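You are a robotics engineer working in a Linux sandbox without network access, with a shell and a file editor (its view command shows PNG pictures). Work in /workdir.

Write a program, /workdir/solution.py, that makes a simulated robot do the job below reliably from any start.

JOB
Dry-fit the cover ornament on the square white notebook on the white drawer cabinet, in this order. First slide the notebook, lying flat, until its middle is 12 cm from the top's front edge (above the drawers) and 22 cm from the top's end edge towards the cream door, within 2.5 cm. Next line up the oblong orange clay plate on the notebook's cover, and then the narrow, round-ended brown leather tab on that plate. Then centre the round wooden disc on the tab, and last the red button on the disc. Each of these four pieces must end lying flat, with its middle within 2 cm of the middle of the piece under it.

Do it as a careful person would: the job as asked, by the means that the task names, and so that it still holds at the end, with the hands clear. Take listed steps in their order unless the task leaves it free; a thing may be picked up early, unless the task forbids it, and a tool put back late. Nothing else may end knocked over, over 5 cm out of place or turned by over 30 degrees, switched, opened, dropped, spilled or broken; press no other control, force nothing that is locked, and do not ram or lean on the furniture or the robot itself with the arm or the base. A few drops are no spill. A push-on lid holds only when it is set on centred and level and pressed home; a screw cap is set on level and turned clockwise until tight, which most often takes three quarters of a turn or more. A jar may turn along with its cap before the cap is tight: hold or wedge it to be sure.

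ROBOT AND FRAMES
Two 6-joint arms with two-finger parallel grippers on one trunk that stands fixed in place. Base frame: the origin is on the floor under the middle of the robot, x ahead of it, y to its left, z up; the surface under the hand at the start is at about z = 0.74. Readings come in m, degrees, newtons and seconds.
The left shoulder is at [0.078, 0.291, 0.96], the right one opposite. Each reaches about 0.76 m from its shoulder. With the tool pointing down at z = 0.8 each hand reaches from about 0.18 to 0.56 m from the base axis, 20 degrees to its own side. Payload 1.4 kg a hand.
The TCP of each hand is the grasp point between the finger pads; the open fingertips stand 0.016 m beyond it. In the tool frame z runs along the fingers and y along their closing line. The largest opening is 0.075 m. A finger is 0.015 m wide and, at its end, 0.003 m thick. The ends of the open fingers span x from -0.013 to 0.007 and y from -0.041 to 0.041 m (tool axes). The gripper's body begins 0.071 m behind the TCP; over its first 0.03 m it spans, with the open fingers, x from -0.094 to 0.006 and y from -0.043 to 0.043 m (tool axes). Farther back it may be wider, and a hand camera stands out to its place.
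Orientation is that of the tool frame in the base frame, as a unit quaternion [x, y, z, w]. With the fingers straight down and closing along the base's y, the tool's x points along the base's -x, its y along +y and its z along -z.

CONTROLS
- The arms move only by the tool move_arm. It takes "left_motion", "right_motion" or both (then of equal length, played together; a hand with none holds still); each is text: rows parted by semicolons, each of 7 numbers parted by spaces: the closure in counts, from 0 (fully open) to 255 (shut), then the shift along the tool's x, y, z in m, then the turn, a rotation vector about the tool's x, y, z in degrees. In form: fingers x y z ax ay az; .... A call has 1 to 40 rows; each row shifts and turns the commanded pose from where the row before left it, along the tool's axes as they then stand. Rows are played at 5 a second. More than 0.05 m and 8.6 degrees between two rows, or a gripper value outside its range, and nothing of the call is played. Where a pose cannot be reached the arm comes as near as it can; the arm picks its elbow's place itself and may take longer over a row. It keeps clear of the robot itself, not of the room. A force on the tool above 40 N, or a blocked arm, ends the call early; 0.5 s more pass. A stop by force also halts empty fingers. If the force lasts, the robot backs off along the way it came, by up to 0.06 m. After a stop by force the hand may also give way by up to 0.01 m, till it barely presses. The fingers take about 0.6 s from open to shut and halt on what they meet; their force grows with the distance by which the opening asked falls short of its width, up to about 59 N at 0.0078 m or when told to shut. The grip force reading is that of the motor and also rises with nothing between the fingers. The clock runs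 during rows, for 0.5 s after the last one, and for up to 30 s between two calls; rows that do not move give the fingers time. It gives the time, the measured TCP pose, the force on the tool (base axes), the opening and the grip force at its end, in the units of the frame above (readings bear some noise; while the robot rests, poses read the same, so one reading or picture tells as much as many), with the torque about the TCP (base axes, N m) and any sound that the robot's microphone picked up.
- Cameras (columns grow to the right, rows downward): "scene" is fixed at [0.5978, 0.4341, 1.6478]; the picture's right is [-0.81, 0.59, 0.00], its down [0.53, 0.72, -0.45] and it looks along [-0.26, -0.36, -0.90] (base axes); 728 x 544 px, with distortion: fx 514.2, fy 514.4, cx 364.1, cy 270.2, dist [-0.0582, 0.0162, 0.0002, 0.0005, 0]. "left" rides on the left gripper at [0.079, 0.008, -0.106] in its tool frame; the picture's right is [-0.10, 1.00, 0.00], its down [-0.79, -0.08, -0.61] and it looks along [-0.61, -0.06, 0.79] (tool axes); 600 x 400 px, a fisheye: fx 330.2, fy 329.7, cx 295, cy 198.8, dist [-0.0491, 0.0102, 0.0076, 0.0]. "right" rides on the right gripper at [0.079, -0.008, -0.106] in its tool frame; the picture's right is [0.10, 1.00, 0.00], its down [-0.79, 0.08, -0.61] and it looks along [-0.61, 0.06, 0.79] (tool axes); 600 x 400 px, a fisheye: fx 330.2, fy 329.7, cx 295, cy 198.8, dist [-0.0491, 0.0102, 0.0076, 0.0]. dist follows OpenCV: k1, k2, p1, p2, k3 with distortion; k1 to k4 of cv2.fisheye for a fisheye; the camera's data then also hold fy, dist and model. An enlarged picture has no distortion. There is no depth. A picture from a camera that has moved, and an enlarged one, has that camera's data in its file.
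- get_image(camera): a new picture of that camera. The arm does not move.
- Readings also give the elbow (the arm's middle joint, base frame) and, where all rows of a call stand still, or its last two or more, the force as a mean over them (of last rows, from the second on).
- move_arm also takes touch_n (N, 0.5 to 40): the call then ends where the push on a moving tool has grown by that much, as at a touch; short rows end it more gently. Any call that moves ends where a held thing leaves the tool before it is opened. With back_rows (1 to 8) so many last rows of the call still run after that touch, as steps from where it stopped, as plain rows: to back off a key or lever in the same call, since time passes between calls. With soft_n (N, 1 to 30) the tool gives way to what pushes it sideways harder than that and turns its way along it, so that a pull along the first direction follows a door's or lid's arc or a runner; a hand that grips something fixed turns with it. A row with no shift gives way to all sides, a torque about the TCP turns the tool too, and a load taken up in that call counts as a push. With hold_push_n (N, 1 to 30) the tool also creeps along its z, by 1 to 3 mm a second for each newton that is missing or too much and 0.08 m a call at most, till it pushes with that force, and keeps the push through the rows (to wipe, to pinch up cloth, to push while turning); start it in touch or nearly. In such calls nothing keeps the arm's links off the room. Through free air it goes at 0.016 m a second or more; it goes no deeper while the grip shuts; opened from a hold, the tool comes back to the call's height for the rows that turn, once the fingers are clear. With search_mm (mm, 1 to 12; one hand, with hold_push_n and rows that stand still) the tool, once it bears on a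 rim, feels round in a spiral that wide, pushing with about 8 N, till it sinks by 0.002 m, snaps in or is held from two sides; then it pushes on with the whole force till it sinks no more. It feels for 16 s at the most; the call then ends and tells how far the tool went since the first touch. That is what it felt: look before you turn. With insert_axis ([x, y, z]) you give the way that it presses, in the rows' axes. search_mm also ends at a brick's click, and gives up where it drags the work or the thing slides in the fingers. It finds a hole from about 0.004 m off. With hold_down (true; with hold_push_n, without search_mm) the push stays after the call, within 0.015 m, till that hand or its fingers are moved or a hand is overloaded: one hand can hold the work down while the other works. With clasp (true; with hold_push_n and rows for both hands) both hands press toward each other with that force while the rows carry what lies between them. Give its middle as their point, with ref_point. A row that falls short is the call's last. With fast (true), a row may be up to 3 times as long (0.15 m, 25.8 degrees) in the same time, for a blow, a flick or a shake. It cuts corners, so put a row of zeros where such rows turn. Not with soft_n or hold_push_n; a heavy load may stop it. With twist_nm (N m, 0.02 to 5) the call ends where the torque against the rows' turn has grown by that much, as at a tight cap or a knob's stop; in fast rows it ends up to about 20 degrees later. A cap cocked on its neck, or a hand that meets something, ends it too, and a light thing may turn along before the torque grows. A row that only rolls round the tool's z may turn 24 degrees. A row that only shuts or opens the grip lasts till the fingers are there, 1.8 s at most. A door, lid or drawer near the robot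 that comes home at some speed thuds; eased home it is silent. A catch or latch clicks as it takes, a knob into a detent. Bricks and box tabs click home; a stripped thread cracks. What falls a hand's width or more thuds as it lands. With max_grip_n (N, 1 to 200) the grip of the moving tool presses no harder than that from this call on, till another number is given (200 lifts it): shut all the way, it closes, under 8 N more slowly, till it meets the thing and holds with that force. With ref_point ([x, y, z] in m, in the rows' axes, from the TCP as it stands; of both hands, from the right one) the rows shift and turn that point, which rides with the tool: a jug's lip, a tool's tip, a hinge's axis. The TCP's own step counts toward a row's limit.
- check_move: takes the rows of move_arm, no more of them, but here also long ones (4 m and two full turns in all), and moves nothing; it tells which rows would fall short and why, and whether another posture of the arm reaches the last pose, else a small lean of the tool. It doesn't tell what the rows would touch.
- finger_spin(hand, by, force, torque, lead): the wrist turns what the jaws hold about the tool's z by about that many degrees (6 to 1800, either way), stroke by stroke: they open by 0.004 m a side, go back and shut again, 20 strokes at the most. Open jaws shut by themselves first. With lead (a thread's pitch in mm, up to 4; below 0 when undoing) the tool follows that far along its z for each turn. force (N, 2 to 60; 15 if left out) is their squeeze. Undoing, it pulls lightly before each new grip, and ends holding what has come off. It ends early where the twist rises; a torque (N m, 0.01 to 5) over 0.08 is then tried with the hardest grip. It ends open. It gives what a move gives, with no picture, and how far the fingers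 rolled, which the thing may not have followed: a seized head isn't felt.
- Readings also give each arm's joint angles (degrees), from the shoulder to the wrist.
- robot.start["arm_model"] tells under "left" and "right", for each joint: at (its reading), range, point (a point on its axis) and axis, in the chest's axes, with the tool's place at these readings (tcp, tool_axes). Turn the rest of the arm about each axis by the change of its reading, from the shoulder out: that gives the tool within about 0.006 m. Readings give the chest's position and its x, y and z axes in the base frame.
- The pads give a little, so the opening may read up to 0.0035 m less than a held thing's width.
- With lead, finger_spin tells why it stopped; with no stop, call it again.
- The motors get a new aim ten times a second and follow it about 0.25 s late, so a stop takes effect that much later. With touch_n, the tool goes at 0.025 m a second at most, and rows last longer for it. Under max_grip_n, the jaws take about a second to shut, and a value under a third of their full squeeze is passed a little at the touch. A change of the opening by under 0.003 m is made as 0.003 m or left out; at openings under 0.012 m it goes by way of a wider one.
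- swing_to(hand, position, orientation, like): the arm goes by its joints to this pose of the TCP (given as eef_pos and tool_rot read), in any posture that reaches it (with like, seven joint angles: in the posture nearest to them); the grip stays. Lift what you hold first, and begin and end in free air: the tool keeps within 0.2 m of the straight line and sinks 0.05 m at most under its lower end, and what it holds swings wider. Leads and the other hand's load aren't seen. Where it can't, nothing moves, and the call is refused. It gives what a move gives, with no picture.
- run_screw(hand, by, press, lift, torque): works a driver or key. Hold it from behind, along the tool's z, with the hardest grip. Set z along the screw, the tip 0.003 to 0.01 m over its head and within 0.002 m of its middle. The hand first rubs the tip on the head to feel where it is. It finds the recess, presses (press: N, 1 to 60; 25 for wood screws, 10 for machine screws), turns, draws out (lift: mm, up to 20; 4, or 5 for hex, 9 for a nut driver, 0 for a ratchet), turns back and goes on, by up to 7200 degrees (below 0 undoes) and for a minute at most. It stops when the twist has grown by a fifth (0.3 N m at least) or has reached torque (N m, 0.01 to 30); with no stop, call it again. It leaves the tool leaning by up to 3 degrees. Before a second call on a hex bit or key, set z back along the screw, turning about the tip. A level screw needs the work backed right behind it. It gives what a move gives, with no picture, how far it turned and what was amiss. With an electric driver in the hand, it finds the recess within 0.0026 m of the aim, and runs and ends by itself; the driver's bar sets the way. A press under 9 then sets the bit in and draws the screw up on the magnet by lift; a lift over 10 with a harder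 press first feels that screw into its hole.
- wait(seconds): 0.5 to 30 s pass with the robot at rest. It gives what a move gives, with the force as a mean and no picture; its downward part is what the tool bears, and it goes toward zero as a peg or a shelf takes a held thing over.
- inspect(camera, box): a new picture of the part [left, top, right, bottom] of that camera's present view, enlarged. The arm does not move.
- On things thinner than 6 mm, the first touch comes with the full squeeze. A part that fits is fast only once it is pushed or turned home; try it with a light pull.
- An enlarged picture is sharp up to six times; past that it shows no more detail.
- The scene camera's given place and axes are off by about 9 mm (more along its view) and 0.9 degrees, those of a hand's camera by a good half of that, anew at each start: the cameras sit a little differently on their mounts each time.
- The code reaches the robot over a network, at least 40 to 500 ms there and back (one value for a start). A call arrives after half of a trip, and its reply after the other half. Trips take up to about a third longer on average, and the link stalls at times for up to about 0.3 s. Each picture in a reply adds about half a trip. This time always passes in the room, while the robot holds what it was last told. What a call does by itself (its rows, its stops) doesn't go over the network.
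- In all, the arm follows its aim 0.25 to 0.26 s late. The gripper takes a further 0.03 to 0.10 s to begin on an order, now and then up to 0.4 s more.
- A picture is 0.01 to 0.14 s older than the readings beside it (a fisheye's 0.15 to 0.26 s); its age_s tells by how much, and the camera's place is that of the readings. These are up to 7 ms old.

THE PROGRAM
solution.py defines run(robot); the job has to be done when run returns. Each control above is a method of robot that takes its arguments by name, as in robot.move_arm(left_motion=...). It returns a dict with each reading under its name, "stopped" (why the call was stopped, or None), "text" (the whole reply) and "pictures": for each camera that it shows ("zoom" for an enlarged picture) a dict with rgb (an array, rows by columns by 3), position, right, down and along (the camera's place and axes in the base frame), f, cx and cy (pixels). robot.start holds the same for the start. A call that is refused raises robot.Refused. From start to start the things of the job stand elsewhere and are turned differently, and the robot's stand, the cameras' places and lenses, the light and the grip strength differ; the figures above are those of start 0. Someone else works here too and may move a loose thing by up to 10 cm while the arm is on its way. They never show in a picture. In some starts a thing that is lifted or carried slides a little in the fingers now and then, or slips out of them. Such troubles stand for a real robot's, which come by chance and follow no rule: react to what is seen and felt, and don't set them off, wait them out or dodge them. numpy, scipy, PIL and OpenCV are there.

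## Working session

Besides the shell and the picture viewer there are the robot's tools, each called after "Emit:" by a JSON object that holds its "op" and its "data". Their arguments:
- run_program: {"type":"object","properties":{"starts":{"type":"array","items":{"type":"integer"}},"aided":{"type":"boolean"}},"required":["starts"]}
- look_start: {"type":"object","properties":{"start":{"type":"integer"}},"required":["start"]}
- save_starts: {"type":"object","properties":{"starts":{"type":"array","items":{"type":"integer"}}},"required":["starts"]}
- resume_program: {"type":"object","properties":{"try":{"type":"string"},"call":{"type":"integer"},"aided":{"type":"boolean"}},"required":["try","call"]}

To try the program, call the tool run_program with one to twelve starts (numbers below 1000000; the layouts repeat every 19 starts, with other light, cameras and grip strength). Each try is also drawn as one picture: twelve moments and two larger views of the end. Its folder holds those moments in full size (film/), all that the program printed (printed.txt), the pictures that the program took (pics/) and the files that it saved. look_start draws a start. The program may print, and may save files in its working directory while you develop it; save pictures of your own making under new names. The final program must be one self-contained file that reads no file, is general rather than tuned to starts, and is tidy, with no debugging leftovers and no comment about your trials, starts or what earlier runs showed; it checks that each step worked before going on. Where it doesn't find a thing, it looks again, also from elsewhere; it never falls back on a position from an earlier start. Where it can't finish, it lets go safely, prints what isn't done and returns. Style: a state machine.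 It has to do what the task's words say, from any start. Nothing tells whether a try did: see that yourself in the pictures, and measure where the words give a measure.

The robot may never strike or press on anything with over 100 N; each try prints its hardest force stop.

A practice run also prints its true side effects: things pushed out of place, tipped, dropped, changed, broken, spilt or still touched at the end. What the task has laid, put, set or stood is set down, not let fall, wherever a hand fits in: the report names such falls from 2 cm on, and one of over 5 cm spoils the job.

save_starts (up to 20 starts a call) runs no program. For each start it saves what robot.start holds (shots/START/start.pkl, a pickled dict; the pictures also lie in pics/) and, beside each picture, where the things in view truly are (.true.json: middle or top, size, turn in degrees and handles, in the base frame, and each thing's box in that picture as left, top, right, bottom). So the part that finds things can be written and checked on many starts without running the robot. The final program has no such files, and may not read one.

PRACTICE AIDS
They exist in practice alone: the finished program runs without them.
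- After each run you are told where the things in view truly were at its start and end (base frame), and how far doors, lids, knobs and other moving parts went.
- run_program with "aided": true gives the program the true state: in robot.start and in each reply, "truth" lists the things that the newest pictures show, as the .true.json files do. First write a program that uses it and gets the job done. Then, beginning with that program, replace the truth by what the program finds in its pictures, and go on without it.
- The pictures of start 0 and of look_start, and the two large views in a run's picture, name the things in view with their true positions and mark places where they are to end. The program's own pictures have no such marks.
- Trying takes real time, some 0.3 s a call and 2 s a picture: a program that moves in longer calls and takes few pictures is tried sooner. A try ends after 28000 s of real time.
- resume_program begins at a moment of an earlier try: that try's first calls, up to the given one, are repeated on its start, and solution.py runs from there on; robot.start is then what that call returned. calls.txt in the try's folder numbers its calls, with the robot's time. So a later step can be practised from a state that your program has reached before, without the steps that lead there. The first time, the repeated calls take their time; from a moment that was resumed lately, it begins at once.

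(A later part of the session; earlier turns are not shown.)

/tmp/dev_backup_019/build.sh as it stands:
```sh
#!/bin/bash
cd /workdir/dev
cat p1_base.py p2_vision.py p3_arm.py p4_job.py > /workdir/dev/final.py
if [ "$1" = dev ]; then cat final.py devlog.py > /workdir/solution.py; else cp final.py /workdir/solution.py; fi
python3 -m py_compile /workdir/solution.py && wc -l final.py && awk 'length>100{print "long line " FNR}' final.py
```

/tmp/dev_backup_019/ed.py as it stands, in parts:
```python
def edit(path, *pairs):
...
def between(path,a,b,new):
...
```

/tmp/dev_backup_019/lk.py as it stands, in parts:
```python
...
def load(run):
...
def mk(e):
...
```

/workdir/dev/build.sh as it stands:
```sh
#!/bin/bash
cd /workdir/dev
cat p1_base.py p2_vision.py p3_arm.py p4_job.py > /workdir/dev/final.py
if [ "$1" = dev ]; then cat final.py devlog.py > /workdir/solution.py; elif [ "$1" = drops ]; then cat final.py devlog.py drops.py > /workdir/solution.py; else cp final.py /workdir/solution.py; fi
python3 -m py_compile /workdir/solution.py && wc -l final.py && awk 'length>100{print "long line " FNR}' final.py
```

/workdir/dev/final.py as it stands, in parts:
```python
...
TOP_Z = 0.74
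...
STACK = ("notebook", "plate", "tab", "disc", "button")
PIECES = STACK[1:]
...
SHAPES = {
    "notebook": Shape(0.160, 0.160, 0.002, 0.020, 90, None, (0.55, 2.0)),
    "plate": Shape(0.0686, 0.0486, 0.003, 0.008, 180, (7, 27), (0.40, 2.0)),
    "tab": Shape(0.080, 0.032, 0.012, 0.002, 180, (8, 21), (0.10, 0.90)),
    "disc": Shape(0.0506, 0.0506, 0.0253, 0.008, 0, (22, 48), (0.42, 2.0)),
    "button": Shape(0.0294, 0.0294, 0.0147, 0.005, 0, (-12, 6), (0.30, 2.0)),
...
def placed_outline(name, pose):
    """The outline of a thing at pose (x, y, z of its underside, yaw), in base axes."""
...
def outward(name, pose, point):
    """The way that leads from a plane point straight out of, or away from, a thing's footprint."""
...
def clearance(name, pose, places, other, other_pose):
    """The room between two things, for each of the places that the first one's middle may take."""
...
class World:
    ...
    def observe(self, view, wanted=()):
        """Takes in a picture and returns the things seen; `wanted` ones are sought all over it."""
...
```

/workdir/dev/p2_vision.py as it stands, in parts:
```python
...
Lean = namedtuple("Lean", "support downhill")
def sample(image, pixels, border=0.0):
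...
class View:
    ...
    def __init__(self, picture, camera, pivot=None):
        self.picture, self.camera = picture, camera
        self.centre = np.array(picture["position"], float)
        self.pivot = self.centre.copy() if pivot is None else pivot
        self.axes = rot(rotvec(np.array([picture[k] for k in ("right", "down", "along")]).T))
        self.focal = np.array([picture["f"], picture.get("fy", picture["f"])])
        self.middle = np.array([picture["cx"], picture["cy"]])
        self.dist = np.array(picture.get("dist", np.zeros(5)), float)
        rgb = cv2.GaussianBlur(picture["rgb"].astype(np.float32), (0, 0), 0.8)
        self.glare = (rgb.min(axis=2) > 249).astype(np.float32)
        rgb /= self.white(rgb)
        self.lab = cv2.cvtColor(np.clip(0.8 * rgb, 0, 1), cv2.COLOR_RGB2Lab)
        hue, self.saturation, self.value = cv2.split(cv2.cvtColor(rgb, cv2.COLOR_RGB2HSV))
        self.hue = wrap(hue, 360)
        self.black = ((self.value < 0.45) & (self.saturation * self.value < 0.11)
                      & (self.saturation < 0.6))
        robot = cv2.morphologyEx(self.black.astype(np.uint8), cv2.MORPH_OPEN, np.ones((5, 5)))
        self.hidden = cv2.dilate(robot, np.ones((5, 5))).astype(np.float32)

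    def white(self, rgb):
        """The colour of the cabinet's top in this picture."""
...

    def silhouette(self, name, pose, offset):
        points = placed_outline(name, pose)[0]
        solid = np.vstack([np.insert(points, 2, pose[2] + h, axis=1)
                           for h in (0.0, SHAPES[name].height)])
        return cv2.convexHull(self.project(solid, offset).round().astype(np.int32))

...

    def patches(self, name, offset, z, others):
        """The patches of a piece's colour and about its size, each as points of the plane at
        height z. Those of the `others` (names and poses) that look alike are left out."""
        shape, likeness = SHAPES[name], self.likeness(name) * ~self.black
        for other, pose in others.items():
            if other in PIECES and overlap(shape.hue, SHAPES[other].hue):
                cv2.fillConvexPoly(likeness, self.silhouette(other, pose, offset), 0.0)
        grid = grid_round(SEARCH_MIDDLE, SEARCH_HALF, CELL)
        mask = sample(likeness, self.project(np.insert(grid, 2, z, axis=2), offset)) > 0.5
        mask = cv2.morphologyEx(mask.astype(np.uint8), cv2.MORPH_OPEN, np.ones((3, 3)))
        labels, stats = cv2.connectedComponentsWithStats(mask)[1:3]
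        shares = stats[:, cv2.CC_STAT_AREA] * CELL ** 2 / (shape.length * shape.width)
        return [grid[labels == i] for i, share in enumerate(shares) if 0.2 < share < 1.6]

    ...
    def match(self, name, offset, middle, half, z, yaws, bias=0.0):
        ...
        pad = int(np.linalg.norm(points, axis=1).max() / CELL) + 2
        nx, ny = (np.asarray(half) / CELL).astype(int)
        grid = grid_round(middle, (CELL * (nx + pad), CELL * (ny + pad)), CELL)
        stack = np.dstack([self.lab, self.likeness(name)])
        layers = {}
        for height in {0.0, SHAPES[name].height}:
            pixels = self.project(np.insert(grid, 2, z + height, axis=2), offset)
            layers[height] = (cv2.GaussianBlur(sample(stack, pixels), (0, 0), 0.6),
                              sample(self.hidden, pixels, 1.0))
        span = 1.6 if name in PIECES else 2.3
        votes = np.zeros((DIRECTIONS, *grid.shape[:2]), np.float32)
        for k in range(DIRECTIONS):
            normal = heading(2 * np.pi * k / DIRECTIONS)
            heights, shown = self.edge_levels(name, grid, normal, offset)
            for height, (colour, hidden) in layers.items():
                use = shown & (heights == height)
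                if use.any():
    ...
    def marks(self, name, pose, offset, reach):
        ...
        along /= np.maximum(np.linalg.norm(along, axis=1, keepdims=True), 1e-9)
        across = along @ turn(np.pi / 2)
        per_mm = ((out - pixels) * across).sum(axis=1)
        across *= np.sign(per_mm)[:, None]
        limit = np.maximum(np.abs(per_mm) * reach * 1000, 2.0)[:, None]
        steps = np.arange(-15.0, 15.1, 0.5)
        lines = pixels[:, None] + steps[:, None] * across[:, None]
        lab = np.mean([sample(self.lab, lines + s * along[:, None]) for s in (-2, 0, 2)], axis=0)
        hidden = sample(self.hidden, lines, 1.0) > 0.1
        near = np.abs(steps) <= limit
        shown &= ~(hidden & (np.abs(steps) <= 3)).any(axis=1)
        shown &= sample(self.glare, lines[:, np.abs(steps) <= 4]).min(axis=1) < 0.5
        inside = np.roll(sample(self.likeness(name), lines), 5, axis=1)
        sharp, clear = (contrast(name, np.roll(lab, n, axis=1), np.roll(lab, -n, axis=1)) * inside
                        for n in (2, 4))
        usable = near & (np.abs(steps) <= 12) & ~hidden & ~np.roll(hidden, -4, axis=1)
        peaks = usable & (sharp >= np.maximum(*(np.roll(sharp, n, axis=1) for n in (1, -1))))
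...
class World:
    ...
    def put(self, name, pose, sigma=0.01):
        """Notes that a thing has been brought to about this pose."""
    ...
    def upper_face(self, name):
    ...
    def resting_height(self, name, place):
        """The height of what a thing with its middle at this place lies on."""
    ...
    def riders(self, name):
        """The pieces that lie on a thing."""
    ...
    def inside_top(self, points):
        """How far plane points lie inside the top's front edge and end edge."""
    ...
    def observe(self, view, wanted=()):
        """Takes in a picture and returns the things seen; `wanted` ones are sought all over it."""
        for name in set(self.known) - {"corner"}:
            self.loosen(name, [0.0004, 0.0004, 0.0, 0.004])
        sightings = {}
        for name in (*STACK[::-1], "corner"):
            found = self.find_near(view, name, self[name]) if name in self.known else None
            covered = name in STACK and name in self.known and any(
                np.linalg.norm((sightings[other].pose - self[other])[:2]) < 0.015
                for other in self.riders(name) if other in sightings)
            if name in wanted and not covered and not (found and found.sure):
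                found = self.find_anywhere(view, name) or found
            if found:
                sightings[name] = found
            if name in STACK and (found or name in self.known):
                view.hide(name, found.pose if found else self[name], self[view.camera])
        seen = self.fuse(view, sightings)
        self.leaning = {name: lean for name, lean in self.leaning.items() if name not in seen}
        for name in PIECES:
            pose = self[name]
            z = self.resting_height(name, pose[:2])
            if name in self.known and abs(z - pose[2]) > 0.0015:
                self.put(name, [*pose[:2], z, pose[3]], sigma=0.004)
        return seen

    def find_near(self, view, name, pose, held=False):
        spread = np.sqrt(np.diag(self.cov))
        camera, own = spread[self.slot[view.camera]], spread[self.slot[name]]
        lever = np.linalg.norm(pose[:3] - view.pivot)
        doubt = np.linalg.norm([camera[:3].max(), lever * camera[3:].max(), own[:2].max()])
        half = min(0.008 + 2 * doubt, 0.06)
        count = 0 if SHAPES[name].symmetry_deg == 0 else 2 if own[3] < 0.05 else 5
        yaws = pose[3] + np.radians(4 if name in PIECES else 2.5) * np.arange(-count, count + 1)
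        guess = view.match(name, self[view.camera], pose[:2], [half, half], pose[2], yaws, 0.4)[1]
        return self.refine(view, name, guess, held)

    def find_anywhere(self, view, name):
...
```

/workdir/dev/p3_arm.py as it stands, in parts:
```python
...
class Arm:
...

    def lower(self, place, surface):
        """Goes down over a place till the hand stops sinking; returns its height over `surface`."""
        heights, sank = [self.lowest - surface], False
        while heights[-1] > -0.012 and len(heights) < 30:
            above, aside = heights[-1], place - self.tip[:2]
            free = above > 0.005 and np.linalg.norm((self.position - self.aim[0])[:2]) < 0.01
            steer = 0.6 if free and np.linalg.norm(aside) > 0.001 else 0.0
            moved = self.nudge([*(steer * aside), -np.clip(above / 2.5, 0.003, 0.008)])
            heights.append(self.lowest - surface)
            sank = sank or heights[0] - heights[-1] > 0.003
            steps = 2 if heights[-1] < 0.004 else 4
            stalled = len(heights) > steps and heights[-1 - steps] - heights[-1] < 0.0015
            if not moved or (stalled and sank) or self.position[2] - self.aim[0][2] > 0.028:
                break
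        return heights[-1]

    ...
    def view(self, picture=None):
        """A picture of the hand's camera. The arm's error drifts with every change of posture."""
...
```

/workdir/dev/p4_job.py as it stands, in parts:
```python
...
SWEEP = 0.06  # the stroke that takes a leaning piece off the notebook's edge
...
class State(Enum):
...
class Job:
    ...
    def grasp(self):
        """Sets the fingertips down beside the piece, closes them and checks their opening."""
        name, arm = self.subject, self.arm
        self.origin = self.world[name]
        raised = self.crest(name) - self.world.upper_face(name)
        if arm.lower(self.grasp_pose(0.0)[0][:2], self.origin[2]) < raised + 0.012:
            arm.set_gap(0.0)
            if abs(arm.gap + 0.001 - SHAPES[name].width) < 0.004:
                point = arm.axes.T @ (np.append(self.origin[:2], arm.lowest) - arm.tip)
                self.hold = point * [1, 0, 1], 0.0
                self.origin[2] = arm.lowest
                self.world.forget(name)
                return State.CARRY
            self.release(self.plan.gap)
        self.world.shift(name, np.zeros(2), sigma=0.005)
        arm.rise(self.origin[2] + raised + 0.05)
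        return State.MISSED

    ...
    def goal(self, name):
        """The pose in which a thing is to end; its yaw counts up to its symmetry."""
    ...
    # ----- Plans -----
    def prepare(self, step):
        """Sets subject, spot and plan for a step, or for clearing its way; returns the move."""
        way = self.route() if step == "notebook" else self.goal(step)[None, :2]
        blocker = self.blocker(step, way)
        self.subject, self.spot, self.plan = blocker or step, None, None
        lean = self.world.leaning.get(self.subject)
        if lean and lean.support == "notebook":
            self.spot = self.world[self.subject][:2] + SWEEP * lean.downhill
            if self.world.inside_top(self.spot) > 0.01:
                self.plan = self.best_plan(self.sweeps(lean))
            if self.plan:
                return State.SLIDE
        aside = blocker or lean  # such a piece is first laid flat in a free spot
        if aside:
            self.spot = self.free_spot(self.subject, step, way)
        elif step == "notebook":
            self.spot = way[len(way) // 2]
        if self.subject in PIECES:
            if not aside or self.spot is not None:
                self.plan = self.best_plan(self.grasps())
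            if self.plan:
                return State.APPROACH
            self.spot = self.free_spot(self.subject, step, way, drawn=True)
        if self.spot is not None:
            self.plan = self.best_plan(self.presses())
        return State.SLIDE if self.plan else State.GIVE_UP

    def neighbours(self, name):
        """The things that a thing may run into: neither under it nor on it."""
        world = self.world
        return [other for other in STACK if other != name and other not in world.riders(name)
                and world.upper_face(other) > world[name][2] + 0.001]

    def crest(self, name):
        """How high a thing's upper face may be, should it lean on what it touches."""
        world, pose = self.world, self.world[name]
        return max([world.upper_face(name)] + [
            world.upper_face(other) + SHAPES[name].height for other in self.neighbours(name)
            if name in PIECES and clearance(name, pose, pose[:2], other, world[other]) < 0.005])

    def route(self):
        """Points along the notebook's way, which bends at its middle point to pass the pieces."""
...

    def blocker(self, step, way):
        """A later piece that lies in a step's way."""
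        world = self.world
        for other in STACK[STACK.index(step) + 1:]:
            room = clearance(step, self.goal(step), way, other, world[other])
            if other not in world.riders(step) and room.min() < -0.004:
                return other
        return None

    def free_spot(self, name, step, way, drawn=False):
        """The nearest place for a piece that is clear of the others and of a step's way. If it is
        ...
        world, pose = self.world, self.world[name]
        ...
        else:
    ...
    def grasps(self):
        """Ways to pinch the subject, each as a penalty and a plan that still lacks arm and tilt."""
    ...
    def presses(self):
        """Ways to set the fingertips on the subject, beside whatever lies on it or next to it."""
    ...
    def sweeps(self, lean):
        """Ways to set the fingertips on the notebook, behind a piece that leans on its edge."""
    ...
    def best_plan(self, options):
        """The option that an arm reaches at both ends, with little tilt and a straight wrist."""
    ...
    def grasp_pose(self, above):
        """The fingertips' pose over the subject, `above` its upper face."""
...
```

```bash
cd /workdir/dev; awk '/^DROP disc/{p=1} p' ../runs/025_start8/dev.txt | cut -c1-210 | grep -vE 'settle<|<lower<(grasp|place)' | head -100
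```

```text
DROP disc [  1.8 -19.6]
     mv 280 r nudge<rise<lost_hold tip [414.1 -12.4 813.2] lag [-3.7  0.2 -8.9] [-0.4  0.8 -0. ] gap 0.0 F [-0.7, 0.1, -2.8]
STATE check disc spot None right tilt 25 yaw 30->42 gap 65 off [-0.  0.] 
     mv 281 r set_gap<overlook<check tip [414.  -11.9 815.9] lag [-3.8  0.7 -6.2] [-0.4  0.6  0.1] gap 75.0 F [0.6, 0.5, -1.3]
     mv 282 r go<travel<overlook tip [411.5 -12.5 872.1] lag [-2.3 -0.5 -7.8] [-0.5  0.6  0.1] gap 75.0 F [0.7, 0.0, -2.3]
     mv 283 r go<travel<overlook tip [362.4 -61.6 876.1] lag [-2.3  2.  -3.8] [-0.7  0.6  0. ] gap 75.0 F [2.8, 2.5, 0.0]
     mv 284 r go<travel<overlook tip [366.  -60.4 862.2] lag [1.  2.9 4.9] [ 0.1 -0.5  0. ] gap 75.0 F [0.2, 0.8, 1.8]
  LOOK 31 call 286 right 0.6s not91[-1,-1,0d] tab40[-1,-2,0d] | drop [] missed ['disc', 'plate'] off [ 1.2 -6.2 -3.8] [-1.4  0.9  0.8] 
     mv 287 r go<travel<overlook tip [337.6 -40.7 870. ] lag [-2.3  0.4 -5.4] [0.1 0.6 0.4] gap 75.0 F [0.1, -0.8, -1.9]
  LOOK 32 call 289 right 0.6s not91[-1,-1,0d] tab39[-1,-2,0d] but36[-2,-1] | drop [] missed ['disc', 'plate'] off [ 3.4 -9.3 -4.2] [-1.6  1.1  0.8] 
  LEANING disc Lean(support='plate', downhill=array([-0.1, -1. ])) [  1.3 -48.4] [415.7 -41.4 759.7] -175d true [415. -29. 760.] 177d tilt 12
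STATE choose disc spot None right tilt 25 yaw 30->42 gap 65 off [-0.  0.] 
STATE inspect disc spot [ 367.7 -121.4] right tilt 0 yaw 90->30 gap 72 off [0. 0.] 
     mv 290 r go<travel<overlook tip [413.5 -68.  882.3] lag [-2.2  3.2  2.4] [ 0.8 -0.2 -0.1] gap 75.0 F [-5.1, -2.5, -0.8]
     mv 291 r go<travel<overlook tip [414.4 -67.7 863.4] lag [-1.4  3.5  5.8] [ 0.9 -0.5 -0.1] gap 75.0 F [0.1, 0.6, 2.1]
  LOOK 33 call 293 right 0.4s not49[-1,-3,-0d] tab49[-1,-3,0d] dis54[-2,-1] but35[-2,-2] cor33[0,-4,0d] | drop [] missed [] off [ 1.8 -6.2 -3. ] [-0.8  1.5  0.7] 
STATE choose disc spot [ 367.7 -121.4] right tilt 0 yaw 90->30 gap 72 off [0. 0.] 
STATE slide disc spot [405.4 -62.4] right tilt 0 yaw 0->0 gap 13 off [0. 0.] true [  0. -37.  20.] tilt 12
     mv 294 r set_gap<slide tip [412.2 -66.4 860.8] lag [-1.8  1.6  2. ] [ 0.4 -0.1  0.3] gap 12.0 F [-4.4, -3.0, -0.3]
     mv 295 r go<slide tip [412.9 -27.6 807. ] lag [-0.6  2.8  1.4] [ 0.3 -0.2  0.9] gap 12.0 F [1.3, 1.4, 1.3]
     mv 299 r nudge<lower<slide tip [413.1 -30.6 784.3] lag [-2.4  3.5  5.5] [ 0.5 -0.2  0.7] gap 12.0 F [-2.0, -0.8, 1.2]
     mv 300 r nudge<lower<slide tip [413.7 -30.2 778.3] lag [-1.7  3.9  6. ] [ 0.5 -0.1  0.7] gap 12.0 F [-4.4, -1.3, 1.8]
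     mv 301 r nudge<lower<slide tip [415.2 -29.2 773.9] lag [-0.4  4.9  5.7] [ 0.6 -0.5  0.5] gap 12.0 F [-0.8, 0.5, 1.1]
     mv 302 r nudge<lower<slide tip [414.8 -29.6 770.9] lag [0.2 5.3 5.7] [ 0.6 -0.5  0.5] gap 12.0 F [1.6, 2.2, 1.6]
     mv 303 r nudge<lower<slide tip [416.2 -27.2 771. ] lag [1.5 7.5 8.8] [ 1.2 -1.   0.5] gap 12.0 F [-1.6, -1.3, 1.6]
     mv 304 r nudge<lower<slide tip [414.1 -28.  770.1] lag [-0.4  6.7 10.9] [ 1.2 -0.3  0.5] gap 12.0 F [1.3, 0.0, 2.1]
   STOPPED stopped in row 5 (right hand): the force on the tool passed its limit at 40 N (the readings are from after the stop); the commanded pose is now the measured one
     mv 305 r press<drag<slide tip [414.3 -36.7 771.5] lag [0. 0. 0.] [0. 0. 0.] gap 12.0 F [-3.3, -2.2, 0.6]
     mv 306 r press<drag<slide tip [405.9 -61.8 765.7] lag [ 7.5 11.7 12.2] [ 2.5 -1.7 -0.2] gap 12.1 F [3.4, 4.0, 5.5]
     mv 307 r press<drag<slide tip [405.4 -61.2 766.5] lag [-0.4  0.6  0.8] [0.  0.3 0. ] gap 12.0 F [0.8, 1.6, 1.5]
     mv 308 r nudge<rise<slide tip [401.9 -62.5 810.1] lag [ -3.7  -0.5 -12.5] [-0.7  1.2  0. ] gap 12.0 F [0.4, 0.4, -2.9]
STATE check disc spot [405.4 -62.4] right tilt 0 yaw 0->0 gap 13 off [0. 0.] 
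     mv 309 r set_gap<overlook<check tip [402.1 -62.5 812.6] lag [ -3.5  -0.5 -10. ] [-0.6  1.   0.1] gap 75.0 F [0.0, 0.2, -1.8]
     mv 310 r go<travel<overlook tip [377.4 -62.4 849.5] lag [ 2.1 -0.1 -8.5] [0.2 0.4 0.4] gap 75.0 F [5.2, 2.0, -0.7]
  LOOK 34 call 312 right 0.8s not79[-1,-3,-0d] tab47*[-1,-3,0d] dis57[0,-2] but36[-2,-2] | drop ['plate'] missed ['plate'] off [ 2.4 -9.2 -4.4] [-0.7  0.7  0.5] 
STATE choose disc spot [405.4 -62.4] right tilt 0 yaw 0->0 gap 13 off [0. 0.] 
STATE inspect tab spot None left tilt 0 yaw 10->-3 gap 46 off [-0.  0.] 
     mv 313 r go<travel<park tip [376.8 -67.1 871.6] lag [-1.1 -1.7 -8.5] [-0.6  0.7  0. ] gap 75.0 F [-2.3, -0.7, -1.9]
     mv 314 r go<travel<park tip [ 282.2 -320.9  926.8] lag [ 2.2 -0.7 -3.3] [-0.7  0.   0.1] gap 75.0 F [2.6, 0.6, 0.5]
     mv 315 l go<travel<overlook tip [361.9   1.8 882.5] lag [0.7 1.8 2.5] [-0.4 -0.1  0. ] gap 75.0 F [-4.0, 4.3, -1.1]
     mv 316 l go<travel<overlook tip [362.8   0.7 866.8] lag [1.5 0.8 7.2] [-0.7 -0.5  0. ] gap 75.0 F [0.0, 1.9, 2.7]
  LOOK 35 call 318 left 0.3s not90[-1,-3,-0d] tab49[-1,-3,1d] dis47[0,-3] but36[-2,-2] | drop ['plate'] missed [] off [ 1.6  4.6 -3.8] [ 1.6  1.9 -1.3] 
STATE choose tab spot None left tilt 0 yaw 10->-3 gap 46 off [-0.  0.] 
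STATE approach tab spot None left tilt 0 yaw 11->-3 gap 46 off [-0.  0.] true [-23.   1.  28.] tilt 0
     mv 319 l set_gap<approach tip [363.9   5.4 860.4] lag [0.8 1.  2. ] [-0.3 -0.3  0. ] gap 45.0 F [2.6, -1.8, 0.3]
     mv 320 l go<approach tip [389.5   5.3 802.3] lag [-1.2 -0.4  4.8] [ 0.  -0.4 -0. ] gap 45.0 F [-3.4, 2.0, 0.4]
  LOOK 36 call 326 left 0.4s not81[-1,-3,-0d] tab49[-1,-3,1d] but36[-3,-2] | drop ['plate'] missed [] off [ 0.9  2.9 -3.3] [ 1.5  2.1 -1.5] 
STATE grasp tab spot None left tilt 0 yaw 11->-3 gap 46 off [-0.  0.] 
     mv 337 l set_gap<grasp tip [395.5  -9.8 773.8] lag [  6.8 -21.6  29.7] [-5.7 -1.  -0.1] gap 0.0 F [-2.5, 0.5, 8.8]
     mv 338 l nudge<ease<release tip [387.1  11.6 774.5] lag [-1.2 -1.7 -1.3] [-0.3  0.4  0. ] gap 0.0 F [0.6, -0.2, -0.9]
     mv 339 l nudge<ease<release tip [394.   -1.7 780.9] lag [-0.3  0.1  3.2] [-0.6 -0.1 -0.1] gap 0.0 F [-5.0, 3.6, -0.3]
     mv 340 l set_gap<release<grasp tip [394.3  -1.9 781. ] lag [-0.  -0.1  3.3] [-0.6 -0.1 -0.1] gap 46.6 F [-2.4, 2.9, 0.7]
     mv 341 l nudge<rise<grasp tip [391.6   1.1 813.9] lag [-2.3  2.6 -8.8] [ 0.5  1.2 -0.1] gap 46.6 F [0.1, 0.8, -3.0]
STATE missed tab spot None left tilt 0 yaw 11->-3 gap 46 off [-0.  0.] 
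     mv 342 l set_gap<overlook<missed tip [392.5   1.  815.6] lag [-1.5  2.5 -7.1] [ 0.5  0.9 -0.1] gap 74.6 F [-0.6, 0.1, -0.7]
     mv 343 l go<travel<overlook tip [362.7   1.5 855.8] lag [ 1.9  1.1 -3.9] [-0.1  0.6 -0.1] gap 74.6 F [4.9, -3.8, -0.7]
  LOOK 37 call 345 left 0.3s not85[-2,-3,-0d] tab51[-2,-4,-0d] but36[-3,-2] | drop [] missed ['plate'] off [ 1.6  3.3 -4.1] [ 1.7  2.  -1.2] 
STATE choose tab spot None left tilt 0 yaw 11->-3 gap 46 off [-0.  0.] 
STATE inspect tab spot None left tilt 0 yaw 14->-3 gap 46 off [-0.  0.] 
     mv 346 l go<travel<overlook tip [360.5   4.  855.8] lag [-0.5  1.1 -3.9] [ 0.3  0.6 -0.3] gap 74.6 F [4.7, -3.1, 0.4]
  LOOK 38 call 348 left 0.4s not88[-2,-3,-0d] tab51[-2,-4,0d] but36[-3,-2] | drop [] missed [] off [ 0.9  3.  -4.2] [ 1.8  2.1 -1.4] 
STATE choose tab spot None left tilt 0 yaw 14->-3 gap 46 off [-0.  0.] 
STATE approach tab spot None left tilt 0 yaw 14->-3 gap 46 off [-0.  0.] true [-23.   6.  28.] tilt 0
     mv 349 l set_gap<approach tip [358.7   4.2 855.1] lag [-1.5  1.7 -4.5] [ 0.2  0.7 -0.1] gap 47.6 F [-1.1, 0.0, -0.9]
     mv 350 l go<approach tip [388.6   9.  801.4] lag [-1.9 -0.9  3.7] [-0.2 -0.2  0. ] gap 47.6 F [-4.8, 2.0, 0.4]
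  LOOK 39 call 355 left 0.3s not80[-2,-3,-0d] tab52[-2,-4,0d] but36[-3,-2] | drop [] missed [] off [ 0.4  3.4 -3.5] [ 1.6  2.2 -1.5] 
STATE grasp tab spot None left tilt 0 yaw 14->-3 gap 46 off [-0.  0.] 
     mv 362 l set_gap<grasp tip [389.7   9.8 766.1] lag [ 0.8 -2.2 10.6] [-0.8 -0.2 -0.2] gap 31.2 F [-2.7, 0.9, 3.2]
STATE carry tab spot None left tilt 0 yaw 14->-3 gap 46 off [-0.  0.] 
     mv 363 l nudge<rise<carry tip [383.9  15.1 777.4] lag [-4.7  2.8 -7.8] [ 0.3  1.1 -0.1] gap 31.2 F [-1.4, 0.5, -1.6]
     mv 364 l nudge<rise<carrying_poses tip [383.7  14.8 792.8] lag [-4.9  2.4 -7.8] [ 0.4  1.1 -0.2] gap 31.2 F [-0.2, 0.1, -1.3]
     mv 365 l go<carry<_carry2 tip [411.9   6.8 799.7] lag [0.  0.8 4. ] [-0.4 -0.2  0.2] gap 31.2 F [-4.2, 4.3, 0.2]
  LOOK 40 call 367 left 0.8s not63[-2,-3,-0d] but36[-3,-2] | drop ['plate'] missed ['plate'] off [ 1.2  4.4 -3.1] [ 1.5  2.3 -1.4] hold [-1.5 -0.6 -0.9] 1
     mv 368 l go<carry<_carry2 tip [417.5 -61.1 796.7] lag [1.7 1.1 2. ] [-0.2 -0.  -0.2] gap 31.2 F [1.9, -1.8, -0.1]
  LOOK 41 call 370 left 0.3s not41[-2,-3,-0d] pla50*[-3,-5,1d] | drop [] missed [] off [ 0.8  5.7 -3.7] [ 1.9  2.5 -1.2] hold [-1.5 -0.6 -0.9] 1
     mv 371 l go<carry<_carry2 tip [386.7   3.3 789. ] lag [-2.7  1.2 -6.8] [ 0.7  0.8 -0.5] gap 31.2 F [3.5, -3.2, -0.8]
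  LOOK 42 call 373 left 0.7s not81[-2,-3,-0d] but36[-3,-2] | drop [] missed ['plate'] off [ 0.1  3.5 -3.9] [ 1.6  2.3 -1.6] hold [-0.8 -0.5 -0.4] 0
STATE carry tab spot [390.2  10. ] left tilt 0 yaw 14->14 gap 46 off [-0.  0.] 
     mv 374 l nudge<rise<carry tip [386.2   1.3 787.8] lag [-2.6  1.5 -6.4] [ 0.6  0.8 -0.5] gap 31.2 F [4.5, -3.6, -1.2]
     mv 375 l nudge<rise<carrying_poses tip [386.1   2.9 792.2] lag [-2.6  3.  -8.5] [ 0.8  1.  -0.4] gap 31.2 F [4.9, -4.6, -2.4]
     mv 376 l go<carry<_carry2 tip [387.5  11.7 790.3] lag [-1.7  1.2 -5.5] [ 0.5  0.7 -0.4] gap 31.2 F [4.6, -3.7, -0.3]
  LOOK 43 call 378 left 0.3s not82[-2,-3,-0d] but36[-3,-2] | drop [] missed [] off [-0.2  3.5 -3.8] [ 1.5  2.3 -1.6] hold [-0.8 -0.5 -0.4] 0
  LOOK 44 call 382 left 0.3s not80[-2,-3,-0d] but36[-3,-2] | drop [] missed [] off [ 0.   3.6 -3.5] [ 1.4  2.2 -1.6] hold [-0.8 -0.5 -0.4] 0
STATE place tab spot [390.2  10. ] left tilt 0 yaw 14->14 gap 46 off [-0.  0.] 
     mv 391 l nudge<ease<release tip [386.1  13.5 767.9] lag [-1.3  0.7 -1. ] [0.1 0.3 0. ] gap 31.2 F [-1.1, 0.9, -0.1]
     mv 392 l nudge<ease<release tip [388.5  11.2 771.6] lag [-1.1  0.5  0.8] [-0.3  0.  -0.1] gap 31.2 F [-3.8, 3.5, -0.2]
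     mv 393 l set_gap<release<place tip [388.8  11.1 771.7] lag [-0.9  0.4  0.9] [-0.2 -0.1 -0.1] gap 43.2 F [-2.4, 0.4, 0.0]
     mv 394 l nudge<rise<place tip [386.3  13.7 813.2] lag [-3.   2.7 -9.6] [0.6 1.2 0. ] gap 43.2 F [0.6, 0.0, -2.1]
STATE check tab spot [390.2  10. ] left tilt 0 yaw 14->14 gap 46 off [-0.  0.] 
     mv 395 l set_gap<overlook<check tip [387.1  13.  814.9] lag [-2.3  2.1 -7.9] [0.5 1.  0. ] gap 75.0 F [2.0, -2.1, -1.2]
     mv 396 l go<travel<overlook tip [363.    3.8 854.3] lag [ 2.   1.  -5.4] [-0.2  0.3 -0.1] gap 75.0 F [4.0, -3.3, -0.6]
  LOOK 45 call 398 left 0.3s not89[-2,-3,-0d] tab52[-2,-4,0d] but36[-3,-2] | drop [] missed ['plate'] off [ 1.3  3.7 -4.2] [ 1.6  2.  -1.3] 
STATE choose tab spot [390.2  10. ] left tilt 0 yaw 14->14 gap 46 off [-0.  0.] 
STATE inspect disc spot [ 363.1 -126.8] left tilt 15 yaw -75->-55 gap 60 off [-2.4 -0.6] 
     mv 399 l go<travel<overlook tip [389.8  15.5 850.3] lag [ 0.6  2.6 -4.9] [0.7 0.5 0.5] gap 75.0 F [3.9, -3.0, -0.9]
  LOOK 46 call 401 left 0.3s pla24[-2,-4,1d] tab48[-2,-4,0d] dis46*[-0,-10] | drop ['notebook'] missed [] off [ 0.8  7.3 -7.3] [-1.1  1.5 -1.4] 
STATE choose disc spot [ 363.1 -126.8] left tilt 15 yaw -75->-55 gap 60 off [-2.4 -0.6] 
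STATE give_up plate spot [367.7   9.6]  true [-21.  -2.  20.] tilt 0
     mv 402 l go<travel<park tip [387.5  20.5 873.8] lag [-1.7  2.  -6.2] [0.6 0.6 0. ] gap 75.0 F [0.2, 1.2, -1.6]
     mv 403 l go<travel<park tip [259.2 436.5 929. ] lag [-0.8 -3.5 -1. ] [-0.1 -0.2 -0.4] gap 75.0 F [-2.1, -2.1, -1.6]
```

```bash
cd /workdir; ls runs/025_start8 runs/025_start8/film | head -40; grep -ril "hardest" runs/025_start8 | head; grep -n -i "force on the tool" runs/025_start8/calls.txt | cut -c1-300 | head; cat dev/bench.py; cat dev/why.py | head -40
```

```text
runs/025_start8:
calls.txt
dev.txt
film
film.png
looks.pkl
pics
printed.txt
solution.py

runs/025_start8/film:
00_0s.png
01_47s.png
02_71s.png
03_110s.png
04_156s.png
05_203s.png
06_284s.png
07_354s.png
08_488s.png
09_677s.png
10_752s.png
11_834s.png
from lk import *
import glob,collections,multiprocessing as mp
cv2.setNumThreads(1)
_f=World.fuse
def f2(s,v,sg): s._sg=sg; return _f(s,v,sg)
World.fuse=f2
def one(d):
    L=pickle.load(open(d,'rb')); C=collections.Counter(); notes=[]; run=d.split('/')[-2].replace('_start','_start')
    for i,e in enumerate(L):
        v,w=mk(e); before=dict(w.known); m0=w.mean.copy()
        if e['held']:
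            n,p=e['held']; f=w.find_near(v,n,p,held=True); C['held '+n[:3]+(' ok' if f else ' MISS')]+=1; f or notes.append(f'{run}:{i} held {n}')
            v.hide(n,p,w[v.camera])
        r=w.observe(v,e['wanted'])
        for n in r:
            C['seen '+n[:3]]+=1; C['sure']+=bool(w._sg[n].sure)
            if n in e['truth']:
                err=np.linalg.norm(w[n][:2]-e['truth'][n][:2])
                if err>(.022 if '010_start5' not in d else .06): C['WRONG']+=1; notes.append(f'{run}:{i} wrong {n} {err*1000:.0f}')
                elif before.get(n,0)>0 and w.known.get(n)==1 and np.linalg.norm(m0[w.slot[n]][:2]-e['truth'][n][:2])<.012: C['reset']+=1
        for n in w._sg:
            if n not in r: C['drop '+n[:3]]+=1; notes.append(f'{run}:{i} drop {n}')
        for n in e['wanted']:
            if n not in r and e['state'] not in('survey',): C['miss '+n[:3]]+=1; notes.append(f'{run}:{i} miss {n} {e["state"]}')
    return C,notes
if __name__=='__main__':
    ds=sorted(sum((glob.glob(f'/workdir/runs/{a}*/looks.pkl') for a in sys.argv[1:]),[]))
    with mp.Pool(2) as p: R=p.map(one,ds,1)
    C=sum((r[0] for r in R),collections.Counter()); print(', '.join(f'{k} {v}' for k,v in sorted(C.items())))
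    N=sum((r[1] for r in R),[]); open('/tmp/notes.txt','w').write('\n'.join(N)); print('; '.join([n for n in N if 'wrong' in n][:20]))
from lk import *
_r=World.refine
def r2(s,view,name,guess,held=False):
    if name!=NAME: return _r(s,view,name,guess,held)
    rec=[]; m0=view.marks
    def m(*a):
        r=m0(*a); rec.append((a,r)); return r
    view.marks=m; f=_r(s,view,name,guess,held); view.marks=m0
    if guess is None: print('   no guess'); return f
    a,(mk_,ins)=rec[-1]
    e=np.abs(view.misfit(name,mk_,a[1],a[2])) if len(mk_.index) else np.array([])
    px=view.project(np.insert(placed_outline(name,a[1])[0]*.8+.2*a[1][:2],2,a[1][2]+SHAPES[name].height,axis=1),a[2])[None]
    print('   guess-prior',(guess-(E['held'][1] if held else s[name]))[:2]*1000,'in sight',ins,'of',len(OUTLINES[name][0]),'marks',len(mk_.index),'good',(e<1.3).sum(),'ok' if f else 'REJ','hue',np.percentile(sample(view.hue,px),[15,50,85]),'val',100*np.percentile(sample(view.value,px),[15,50,85]))
    global SEEN; SEEN={name:mk_.pixels}
    return f
World.refine=r2
NAME=sys.argv[1]; ims=[]; lb=[]
for a in sys.argv[2:]:
    run,idx=a.split(':'); L=load(run)
    for i in map(int,idx.split(',')):
        E=e=L[i]; v,w=mk(e); print(run,i,e['state']); SEEN={}
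        if e['held']:
            n,p=e['held']; w.find_near(v,n,p,held=True); v.hide(n,p,w[v.camera])
        w.observe(v,e['wanted']); ims.append(draw(e,v,SEEN)); lb.append(f'{run} {i}')
sheet(ims[:12],lb,cols=3,scale=.85)
```

```bash
cd /workdir/dev; cp -r /workdir/dev /tmp/dev_backup_025; timeout 560 python3 bench.py 019 020 > /tmp/bench_before.txt; cat /tmp/bench_before.txt; cp /tmp/notes.txt /tmp/notes_before.txt
```

```text
WRONG 1, drop not 11, drop pla 2, drop tab 12, held but ok 18, held dis ok 18, held pla MISS 1, held pla ok 20, held tab MISS 9, held tab ok 12, miss pla 5, miss tab 9, reset 1, seen but 158, seen cor 111, seen dis 208, seen not 254, seen pla 168, seen tab 160, sure 749
019_start17:0 wrong button 26
```

```bash
cd /workdir/dev; python3 - <<'E'
from ed import *
# A: the notebook hides what lies behind it
edit('p2_vision.py',
'''        self.hidden = cv2.dilate(robot, np.ones((5, 5))).astype(np.float32)
''','''        self.hidden = cv2.dilate(robot, np.ones((5, 5))).astype(np.float32)
        self.cover = np.zeros_like(self.hidden)  # the notebook's, which hides what lies behind it
''',
'''    def silhouette(self, name, pose, offset):
        points = placed_outline(name, pose)[0]
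        solid = np.vstack([np.insert(points, 2, pose[2] + h, axis=1)
                           for h in (0.0, SHAPES[name].height)])
''','''    def silhouette(self, name, pose, offset, levels=(0, 1)):
        points = placed_outline(name, pose)[0]
        solid = np.vstack([np.insert(points, 2, pose[2] + level * SHAPES[name].height, axis=1)
                           for level in levels])
''',
'''    def patches(self, name, offset, z, others):''',
'''    def mask(self, name, z):
        """The pixels in which a thing that lies at this height can't be seen."""
        return self.hidden + self.cover * (name in PIECES and z < TOP_Z + 0.004)

    def patches(self, name, offset, z, others):''',
'''                              sample(self.hidden, pixels, 1.0))''','''                              sample(self.mask(name, z), pixels, 1.0))''',
'''        hidden = sample(self.hidden, lines, 1.0) > 0.1''','''        hidden = sample(self.mask(name, pose[2]), lines, 1.0) > 0.1''',
'''        sightings = {}
        for name in (*STACK[::-1], "corner"):''','''        if "notebook" in self.known:
            cover = view.silhouette("notebook", self["notebook"], self[view.camera], levels=[1])
            cv2.fillConvexPoly(view.cover, cover, 1.0)
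        sightings = {}
        for name in (*STACK[::-1], "corner"):''',
'''        self.leaning = {name: lean for name, lean in self.leaning.items() if name not in seen}
        for name in PIECES:
            pose = self[name]
            z = self.resting_height(name, pose[:2])
            if name in self.known and abs(z - pose[2]) > 0.0015:
                self.put(name, [*pose[:2], z, pose[3]], sigma=0.004)
        return seen
''','''        for name in PIECES:
            pose = self[name]
            z = self.resting_height(name, pose[:2])
            if name in self.known and abs(z - pose[2]) > 0.0015:
                self.put(name, [*pose[:2], z, pose[3]], sigma=0.004)
            if name in seen:
                self.check_flat(name)
        return seen

    def check_flat(self, name):
        """A piece whose outline reaches over a higher thing leans on that."""
        pose = self[name]
        self.leaning.pop(name, None)
        for other in STACK[:STACK.index(name)]:
            if (other in self.known and self.upper_face(other) > pose[2] + 0.004
                    and clearance(name, pose, pose[:2], other, self[other]) < -0.005):
                self.leaning[name] = Lean(other, outward(other, self[other], pose[:2]))
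''')
# E: fingers stop beside a thick piece that lies on another
edit('p3_arm.py',
'''    def lower(self, place, surface):''','''    def lower(self, place, surface, least=-0.012):''',
'''        while heights[-1] > -0.012 and''','''        while heights[-1] > least and''')
edit('p4_job.py',
'''        raised = self.crest(name) - self.world.upper_face(name)
        if arm.lower(self.grasp_pose(0.0)[0][:2], self.origin[2]) < raised + 0.012:
''','''        raised = self.crest(name) - self.world.upper_face(name)
        stacked = name in ("disc", "button") and name in self.world.riders("plate")
        least = 0.002 if stacked else -0.012  # any deeper, the piece under it would be caught too
        if arm.lower(self.grasp_pose(0.0)[0][:2], self.origin[2], least) < raised + 0.012:
''')
between('p4_job.py','    def prepare(self, step):','    def neighbours(self, name):','''    def prepare(self, step):
        """Sets subject, spot and plan for a step, or for clearing its way; returns the move."""
        world, later = self.world, STACK[:STACK.index(step):-1]
        way = self.route() if step == "notebook" else self.goal(step)[None, :2]
        blockers = [name for name in later if name not in world.riders(step)
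                    and clearance(step, self.goal(step), way, name, world[name]).min() < -0.004]
        crowd = [name for name in later
                 if clearance(step, world[step], world[step][:2], name, world[name]) < 0.02]
        for name in blockers or (step, *crowd):
            self.subject, self.spot, self.plan = name, None, None
            move = self.plan_move(step, way)
            if self.plan:
                return move
        return State.GIVE_UP

    def plan_move(self, step, way):
        """Pinches the subject if it can, else slides it. One that leans is first laid flat."""
        name, lean = self.subject, self.world.leaning.get(self.subject)
        if lean and lean.support == "notebook":
            self.spot = self.world[name][:2] + SWEEP * lean.downhill
            if self.world.inside_top(self.spot) > 0.01:
                self.plan = self.best_plan(self.sweeps(lean))
            if self.plan:
                return State.SLIDE
        aside = lean or name != step
        if aside:
            self.spot = self.free_spot(name, step, way)
        elif name == "notebook":
            self.spot = way[len(way) // 2]
        if name in PIECES:
            if not aside or self.spot is not None:
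                self.plan = self.best_plan(self.grasps())
            if self.plan:
                return State.APPROACH
            self.spot = self.free_spot(name, step, way, drawn=True)
        if self.spot is not None:
            self.plan = self.best_plan(self.presses())
        return State.SLIDE

''')
between('p4_job.py','    def blocker(self, step, way):','    def free_spot(','')
E
./build.sh dev; timeout 560 python3 bench.py 019 020; diff <(sort /tmp/notes_before.txt) <(sort /tmp/notes.txt)
```

```text
1500 final.py
WRONG 1, drop not 11, drop pla 2, drop tab 12, held but ok 18, held dis ok 18, held pla MISS 1, held pla ok 20, held tab MISS 9, held tab ok 12, miss pla 5, miss tab 9, reset 1, seen but 157, seen cor 111, seen dis 208, seen not 254, seen pla 168, seen tab 160, sure 748
019_start17:0 wrong button 26
```

```bash
cd /workdir/dev; cat > seq.py <<'E'
from lk import *
name=sys.argv[1]
for a in sys.argv[2:]:
    run,idx=a.split(':'); L=load(run)
    for i in map(int,idx.split(',')):
        e=L[i]; v,w=mk(e)
        r=w.observe(v,e['wanted'])
        t=e['truth'].get(name); n=e['truth'].get('notebook')
        print(run,i,e['state'],'seen' if name in r else 'MISS',w.leaning.get(name), '' if t is None else 'rel err %s tilt %.0f'%((w[name][:2]-w['notebook'][:2]-t[:2]+n[:2])*1000,t[4]))
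E
python3 seq.py plate 025_start7:11,12,13,14,15,16,17,18,19,20,21,22,23; python3 seq.py disc 025_start8:31,32,33,34; grep -h LEAN ../runs/02[1-5]*/dev.txt | wc -l; grep -B3 -h LEAN ../runs/02[1-4]*/dev.txt | grep -E 'LOOK|LEAN' | cut -c1-150 | head -40
```

```text
025_start7 11 check seen Lean(support='notebook', downhill=array([ 1. , -0.1])) rel err [-3.2  0.5] tilt 21
025_start7 12 check seen Lean(support='notebook', downhill=array([ 1. , -0.1])) rel err [-2.9 -3.7] tilt 21
025_start7 13 inspect MISS None rel err [-6.7  1.6] tilt 21
025_start7 14 inspect MISS None rel err [-6.6  1.7] tilt 21
025_start7 15 check seen None rel err [-1.2 -2.2] tilt 0
025_start7 16 inspect MISS None rel err [ 7.9 -2.5] tilt 0
025_start7 17 inspect MISS None rel err [ 7.8 -2.3] tilt 0
025_start7 18 check seen None rel err [-0.4 -2. ] tilt 0
025_start7 19 inspect seen None rel err [ 8.8 -2.6] tilt 0
025_start7 20 inspect MISS None rel err [ 9.3 -2. ] tilt 0
025_start7 21 check seen None rel err [-0.1 -1.7] tilt 0
025_start7 22 inspect seen None rel err [ 9.2 -2.3] tilt 0
025_start7 23 inspect seen None rel err [ 9.  -1.9] tilt 0
025_start8 31 check MISS None rel err [-2.7 16. ] tilt 12
025_start8 32 check MISS None rel err [-2.6 16. ] tilt 12
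025_start8 33 inspect seen Lean(support='plate', downhill=array([-0.1, -1. ])) rel err [-0.6  1.5] tilt 12
025_start8 34 check seen Lean(support='plate', downhill=array([-0.1, -1. ])) rel err [1.4 0.7] tilt 10
39
  LOOK 35 call 298 left 0.7s not69[-6,7,1d] pla56*[-5,7,1d] dis60[-6,8] | drop [] missed ['tab'] off [-8.2  2.  -1.3] [-3.7 -0.5  0.1] 
  LOOK 36 call 301 left 0.7s not54[-6,7,1d] pla70[-5,7,1d] dis33[-6,8] | drop [] missed ['tab'] off [-8.6  1.6 -2.3] [-3.6 -0.3  0. ] 
  LEANING tab [395.9 -31.4 740. ] 179d true [400. -38. 740.] 177d tilt 40
  LOOK 14 call 137 left 1.4s not42[-2,-2,0d] tab49[-2,-2,-0d] | drop [] missed ['plate'] off [-0.6 -3.9 -2.2] [ 0.2 -1.1  0.5] 
  LOOK 15 call 140 left 1.2s not41[-2,-2,0d] tab49[-2,-2,-0d] | drop [] missed ['plate'] off [-1.9 -4.8 -1.7] [-0.2 -0.8  0. ] 
  LEANING plate [476.9 -48.3 740. ] -151d true [486. -45. 740.] -168d tilt 22
  LOOK 32 call 302 left 0.7s not75[-8,-1,0d] pla56[-7,-2,-0d] dis60[-9,-2] but36[-7,0] | drop [] missed ['tab'] off [-6.5 -2.9 -2.5] [ 0.1 -1.2  0.4] 
  LOOK 33 call 305 left 0.6s not63[-8,-1,0d] pla70[-7,-2,-0d] dis60[-9,-2] | drop [] missed ['tab'] off [-6.9 -3.5 -2.4] [ 0.1 -1.1  0.2] 
  LEANING tab [543.2  66.6 740. ] -169d true [421. -34. 740.] 176d tilt 39
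  LOOK 29 call 249 left 0.7s not68[-3,4,1d] pla56*[-2,4,0d] dis60[-4,5] but18[-4,6] | drop [] missed ['tab'] off [-5.7 -1.7 -0.4] [-3.4 -0.5  0. ] 
  LOOK 30 call 252 left 0.6s not61[-3,4,1d] pla68[-2,3,0d] dis59[-4,5] | drop [] missed ['tab'] off [-5.3 -2.  -1. ] [-3.5 -0.4 -0.2] 
  LEANING tab [416.  -29.3 740. ] -179d true [414. -33. 740.] 177d tilt 51
  LOOK 31 call 258 right 0.7s not70[-3,4,1d] pla63[-2,3,0d] dis59[-4,5] but36[-4,6] | drop [] missed ['tab'] off [  4.  -13.5  -6.2] [-4.   4.1  2.5] 
  LOOK 32 call 261 right 0.6s not63[-3,4,1d] pla70[-2,3,0d] dis58[-4,5] | drop [] missed ['tab'] off [  2.5 -11.6  -7.5] [-4.   4.2  2.7] 
  LEANING tab [413.8 -27.3 740. ] -180d true [414. -33. 740.] 177d tilt 51
  LOOK 46 call 395 right 0.6s not58[-6,2,0d] tab45[-4,1,0d] but36[-5,3] cor28[-3,2,0d] | drop [] missed ['disc', 'plate'] off [  2.1 -15.  -11.7] [-5.
  LOOK 47 call 398 right 0.6s not60[-6,2,0d] tab39[-4,1,0d] but36[-5,3] | drop [] missed ['disc', 'plate'] off [  3.2 -16.9 -10.9] [-5.6  3.7  1.8] 
  LEANING disc [469.6  41.4 760.5] 101d true [474.  41. 757.] 127d tilt 14
  LOOK 48 call 401 right 0.5s not54[-6,2,0d] tab40[-5,1,0d] but36[-5,3] cor30[-3,2,0d] | drop [] missed ['disc'] off [  0.1 -12.7 -11.5] [-5.7  3.8  1
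  LOOK 49 call 404 right 0.7s not64[-6,2,0d] pla48[-5,1,-0d] tab46[-5,1,0d] but36[-5,3] cor35[-3,2,0d] | drop [] missed ['disc'] off [  1.3 -15.9 -10.
  LEANING disc [469.8  40.2 760.6] 104d true [474.  41. 757.] 127d tilt 14
  LOOK 60 call 501 left 0.8s not60[-6,1,0d] pla57[-6,1,-0d] dis53[-7,0] but36[-6,3] cor41[-4,2,0d] | drop [] missed ['tab'] off [-8.8 -3.2  0.6] [-3.4
  LOOK 61 call 504 left 0.6s not65[-6,1,0d] pla59[-5,1,-0d] dis56[-7,0] but36[-6,3] | drop [] missed ['tab'] off [-8.8 -3.6  0.1] [-3.6 -0.9 -0.3] 
  LEANING tab [408.6  -4.  760.6] -146d true [414.  -4. 760.] -147d tilt 6
  LOOK 34 call 305 right 0.8s not76[-3,-2,-0d] pla58[-3,-2,-1d] dis38[-5,-2] but36[-3,0] | drop [] missed ['tab'] off [-0.7 -6.3 -1.5] [0.3 0.1 2.3] 
  LOOK 35 call 308 right 0.6s not74[-3,-2,-0d] pla69[-3,-3,-1d] | drop [] missed ['tab'] off [-2.3 -4.1 -2. ] [ 0.3 -0.   2.6] 
  LEANING tab [400.9 -91.2 740. ] -177d true [403. -92. 740.] 178d tilt 0
  LOOK 55 call 467 right 0.5s not64[-8,-3,-0d] pla56[-8,-2,-1d] tab51[-7,-2,1d] but36[-7,-1] cor39[-4,-3,-0d] | drop [] missed ['disc'] off [-5.1 -2.6
  LOOK 56 call 470 right 0.6s not58[-8,-3,-0d] pla55[-8,-2,-1d] tab51[-7,-2,1d] but36[-7,-1] cor40[-4,-3,-0d] | drop [] missed ['disc'] off [-4.4 -4. 
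  LEANING disc [494.1 -27.5 740. ] 102d true [499. -28. 740.] 87d tilt 34
  LOOK 57 call 473 right 0.5s not63[-8,-2,-0d] pla52[-8,-3,-1d] tab50[-7,-2,0d] but36[-7,-1] cor41[-4,-3,-0d] | drop [] missed ['disc'] off [-4.8 -5.1
  LOOK 58 call 476 right 0.5s not60[-8,-2,-0d] pla47[-8,-3,-1d] tab49[-7,-3,0d] but36[-7,-1] | drop [] missed ['disc'] off [-5.2 -6.1 -1.9] [-1.1  0.2
  LEANING disc [334.8 210.5 740. ] 175d true [499. -28. 740.] 87d tilt 34
  LOOK 59 call 482 left 0.5s not59[-8,-2,-0d] but36[-7,-2] | drop [] missed ['disc'] off [-7.1  2.6  1.1] [ 3.5 -0.3  1.4] 
  LOOK 60 call 485 left 0.6s not53[-8,-2,-0d] tab36[-7,-2,0d] but36[-7,-2] | drop [] missed ['disc'] off [-6.8  2.1  3.5] [ 3.6 -0.6  1.2] 
  LEANING disc [474.1 -11.4 759.9] 81d true [499. -28. 740.] 87d tilt 34
  LOOK 61 call 491 right 0.5s not62[-8,-2,-0d] pla54[-8,-3,-0d] tab46[-7,-2,1d] but36[-7,-2] cor39[-4,-3,-0d] | drop [] missed ['disc'] off [-4.9 -4.1
  LOOK 62 call 494 right 0.6s not56[-8,-2,-0d] pla50[-8,-3,-1d] tab45[-7,-2,0d] but36[-7,-2] | drop [] missed ['disc'] off [-5.6 -4.7 -2.8] [-0.7 -0.1
  LEANING disc [492.3 -26.4 740. ] 99d true [499. -28. 740.] 87d tilt 34
  LOOK 63 call 519 right 0.6s not59[-6,-3,-0d] pla49[-6,-3,1d] tab51[-6,-3,0d] but30[-7,-2] | drop [] missed ['disc'] off [-3.7 -5.2 -1.4] [-1.  -0.4 
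```

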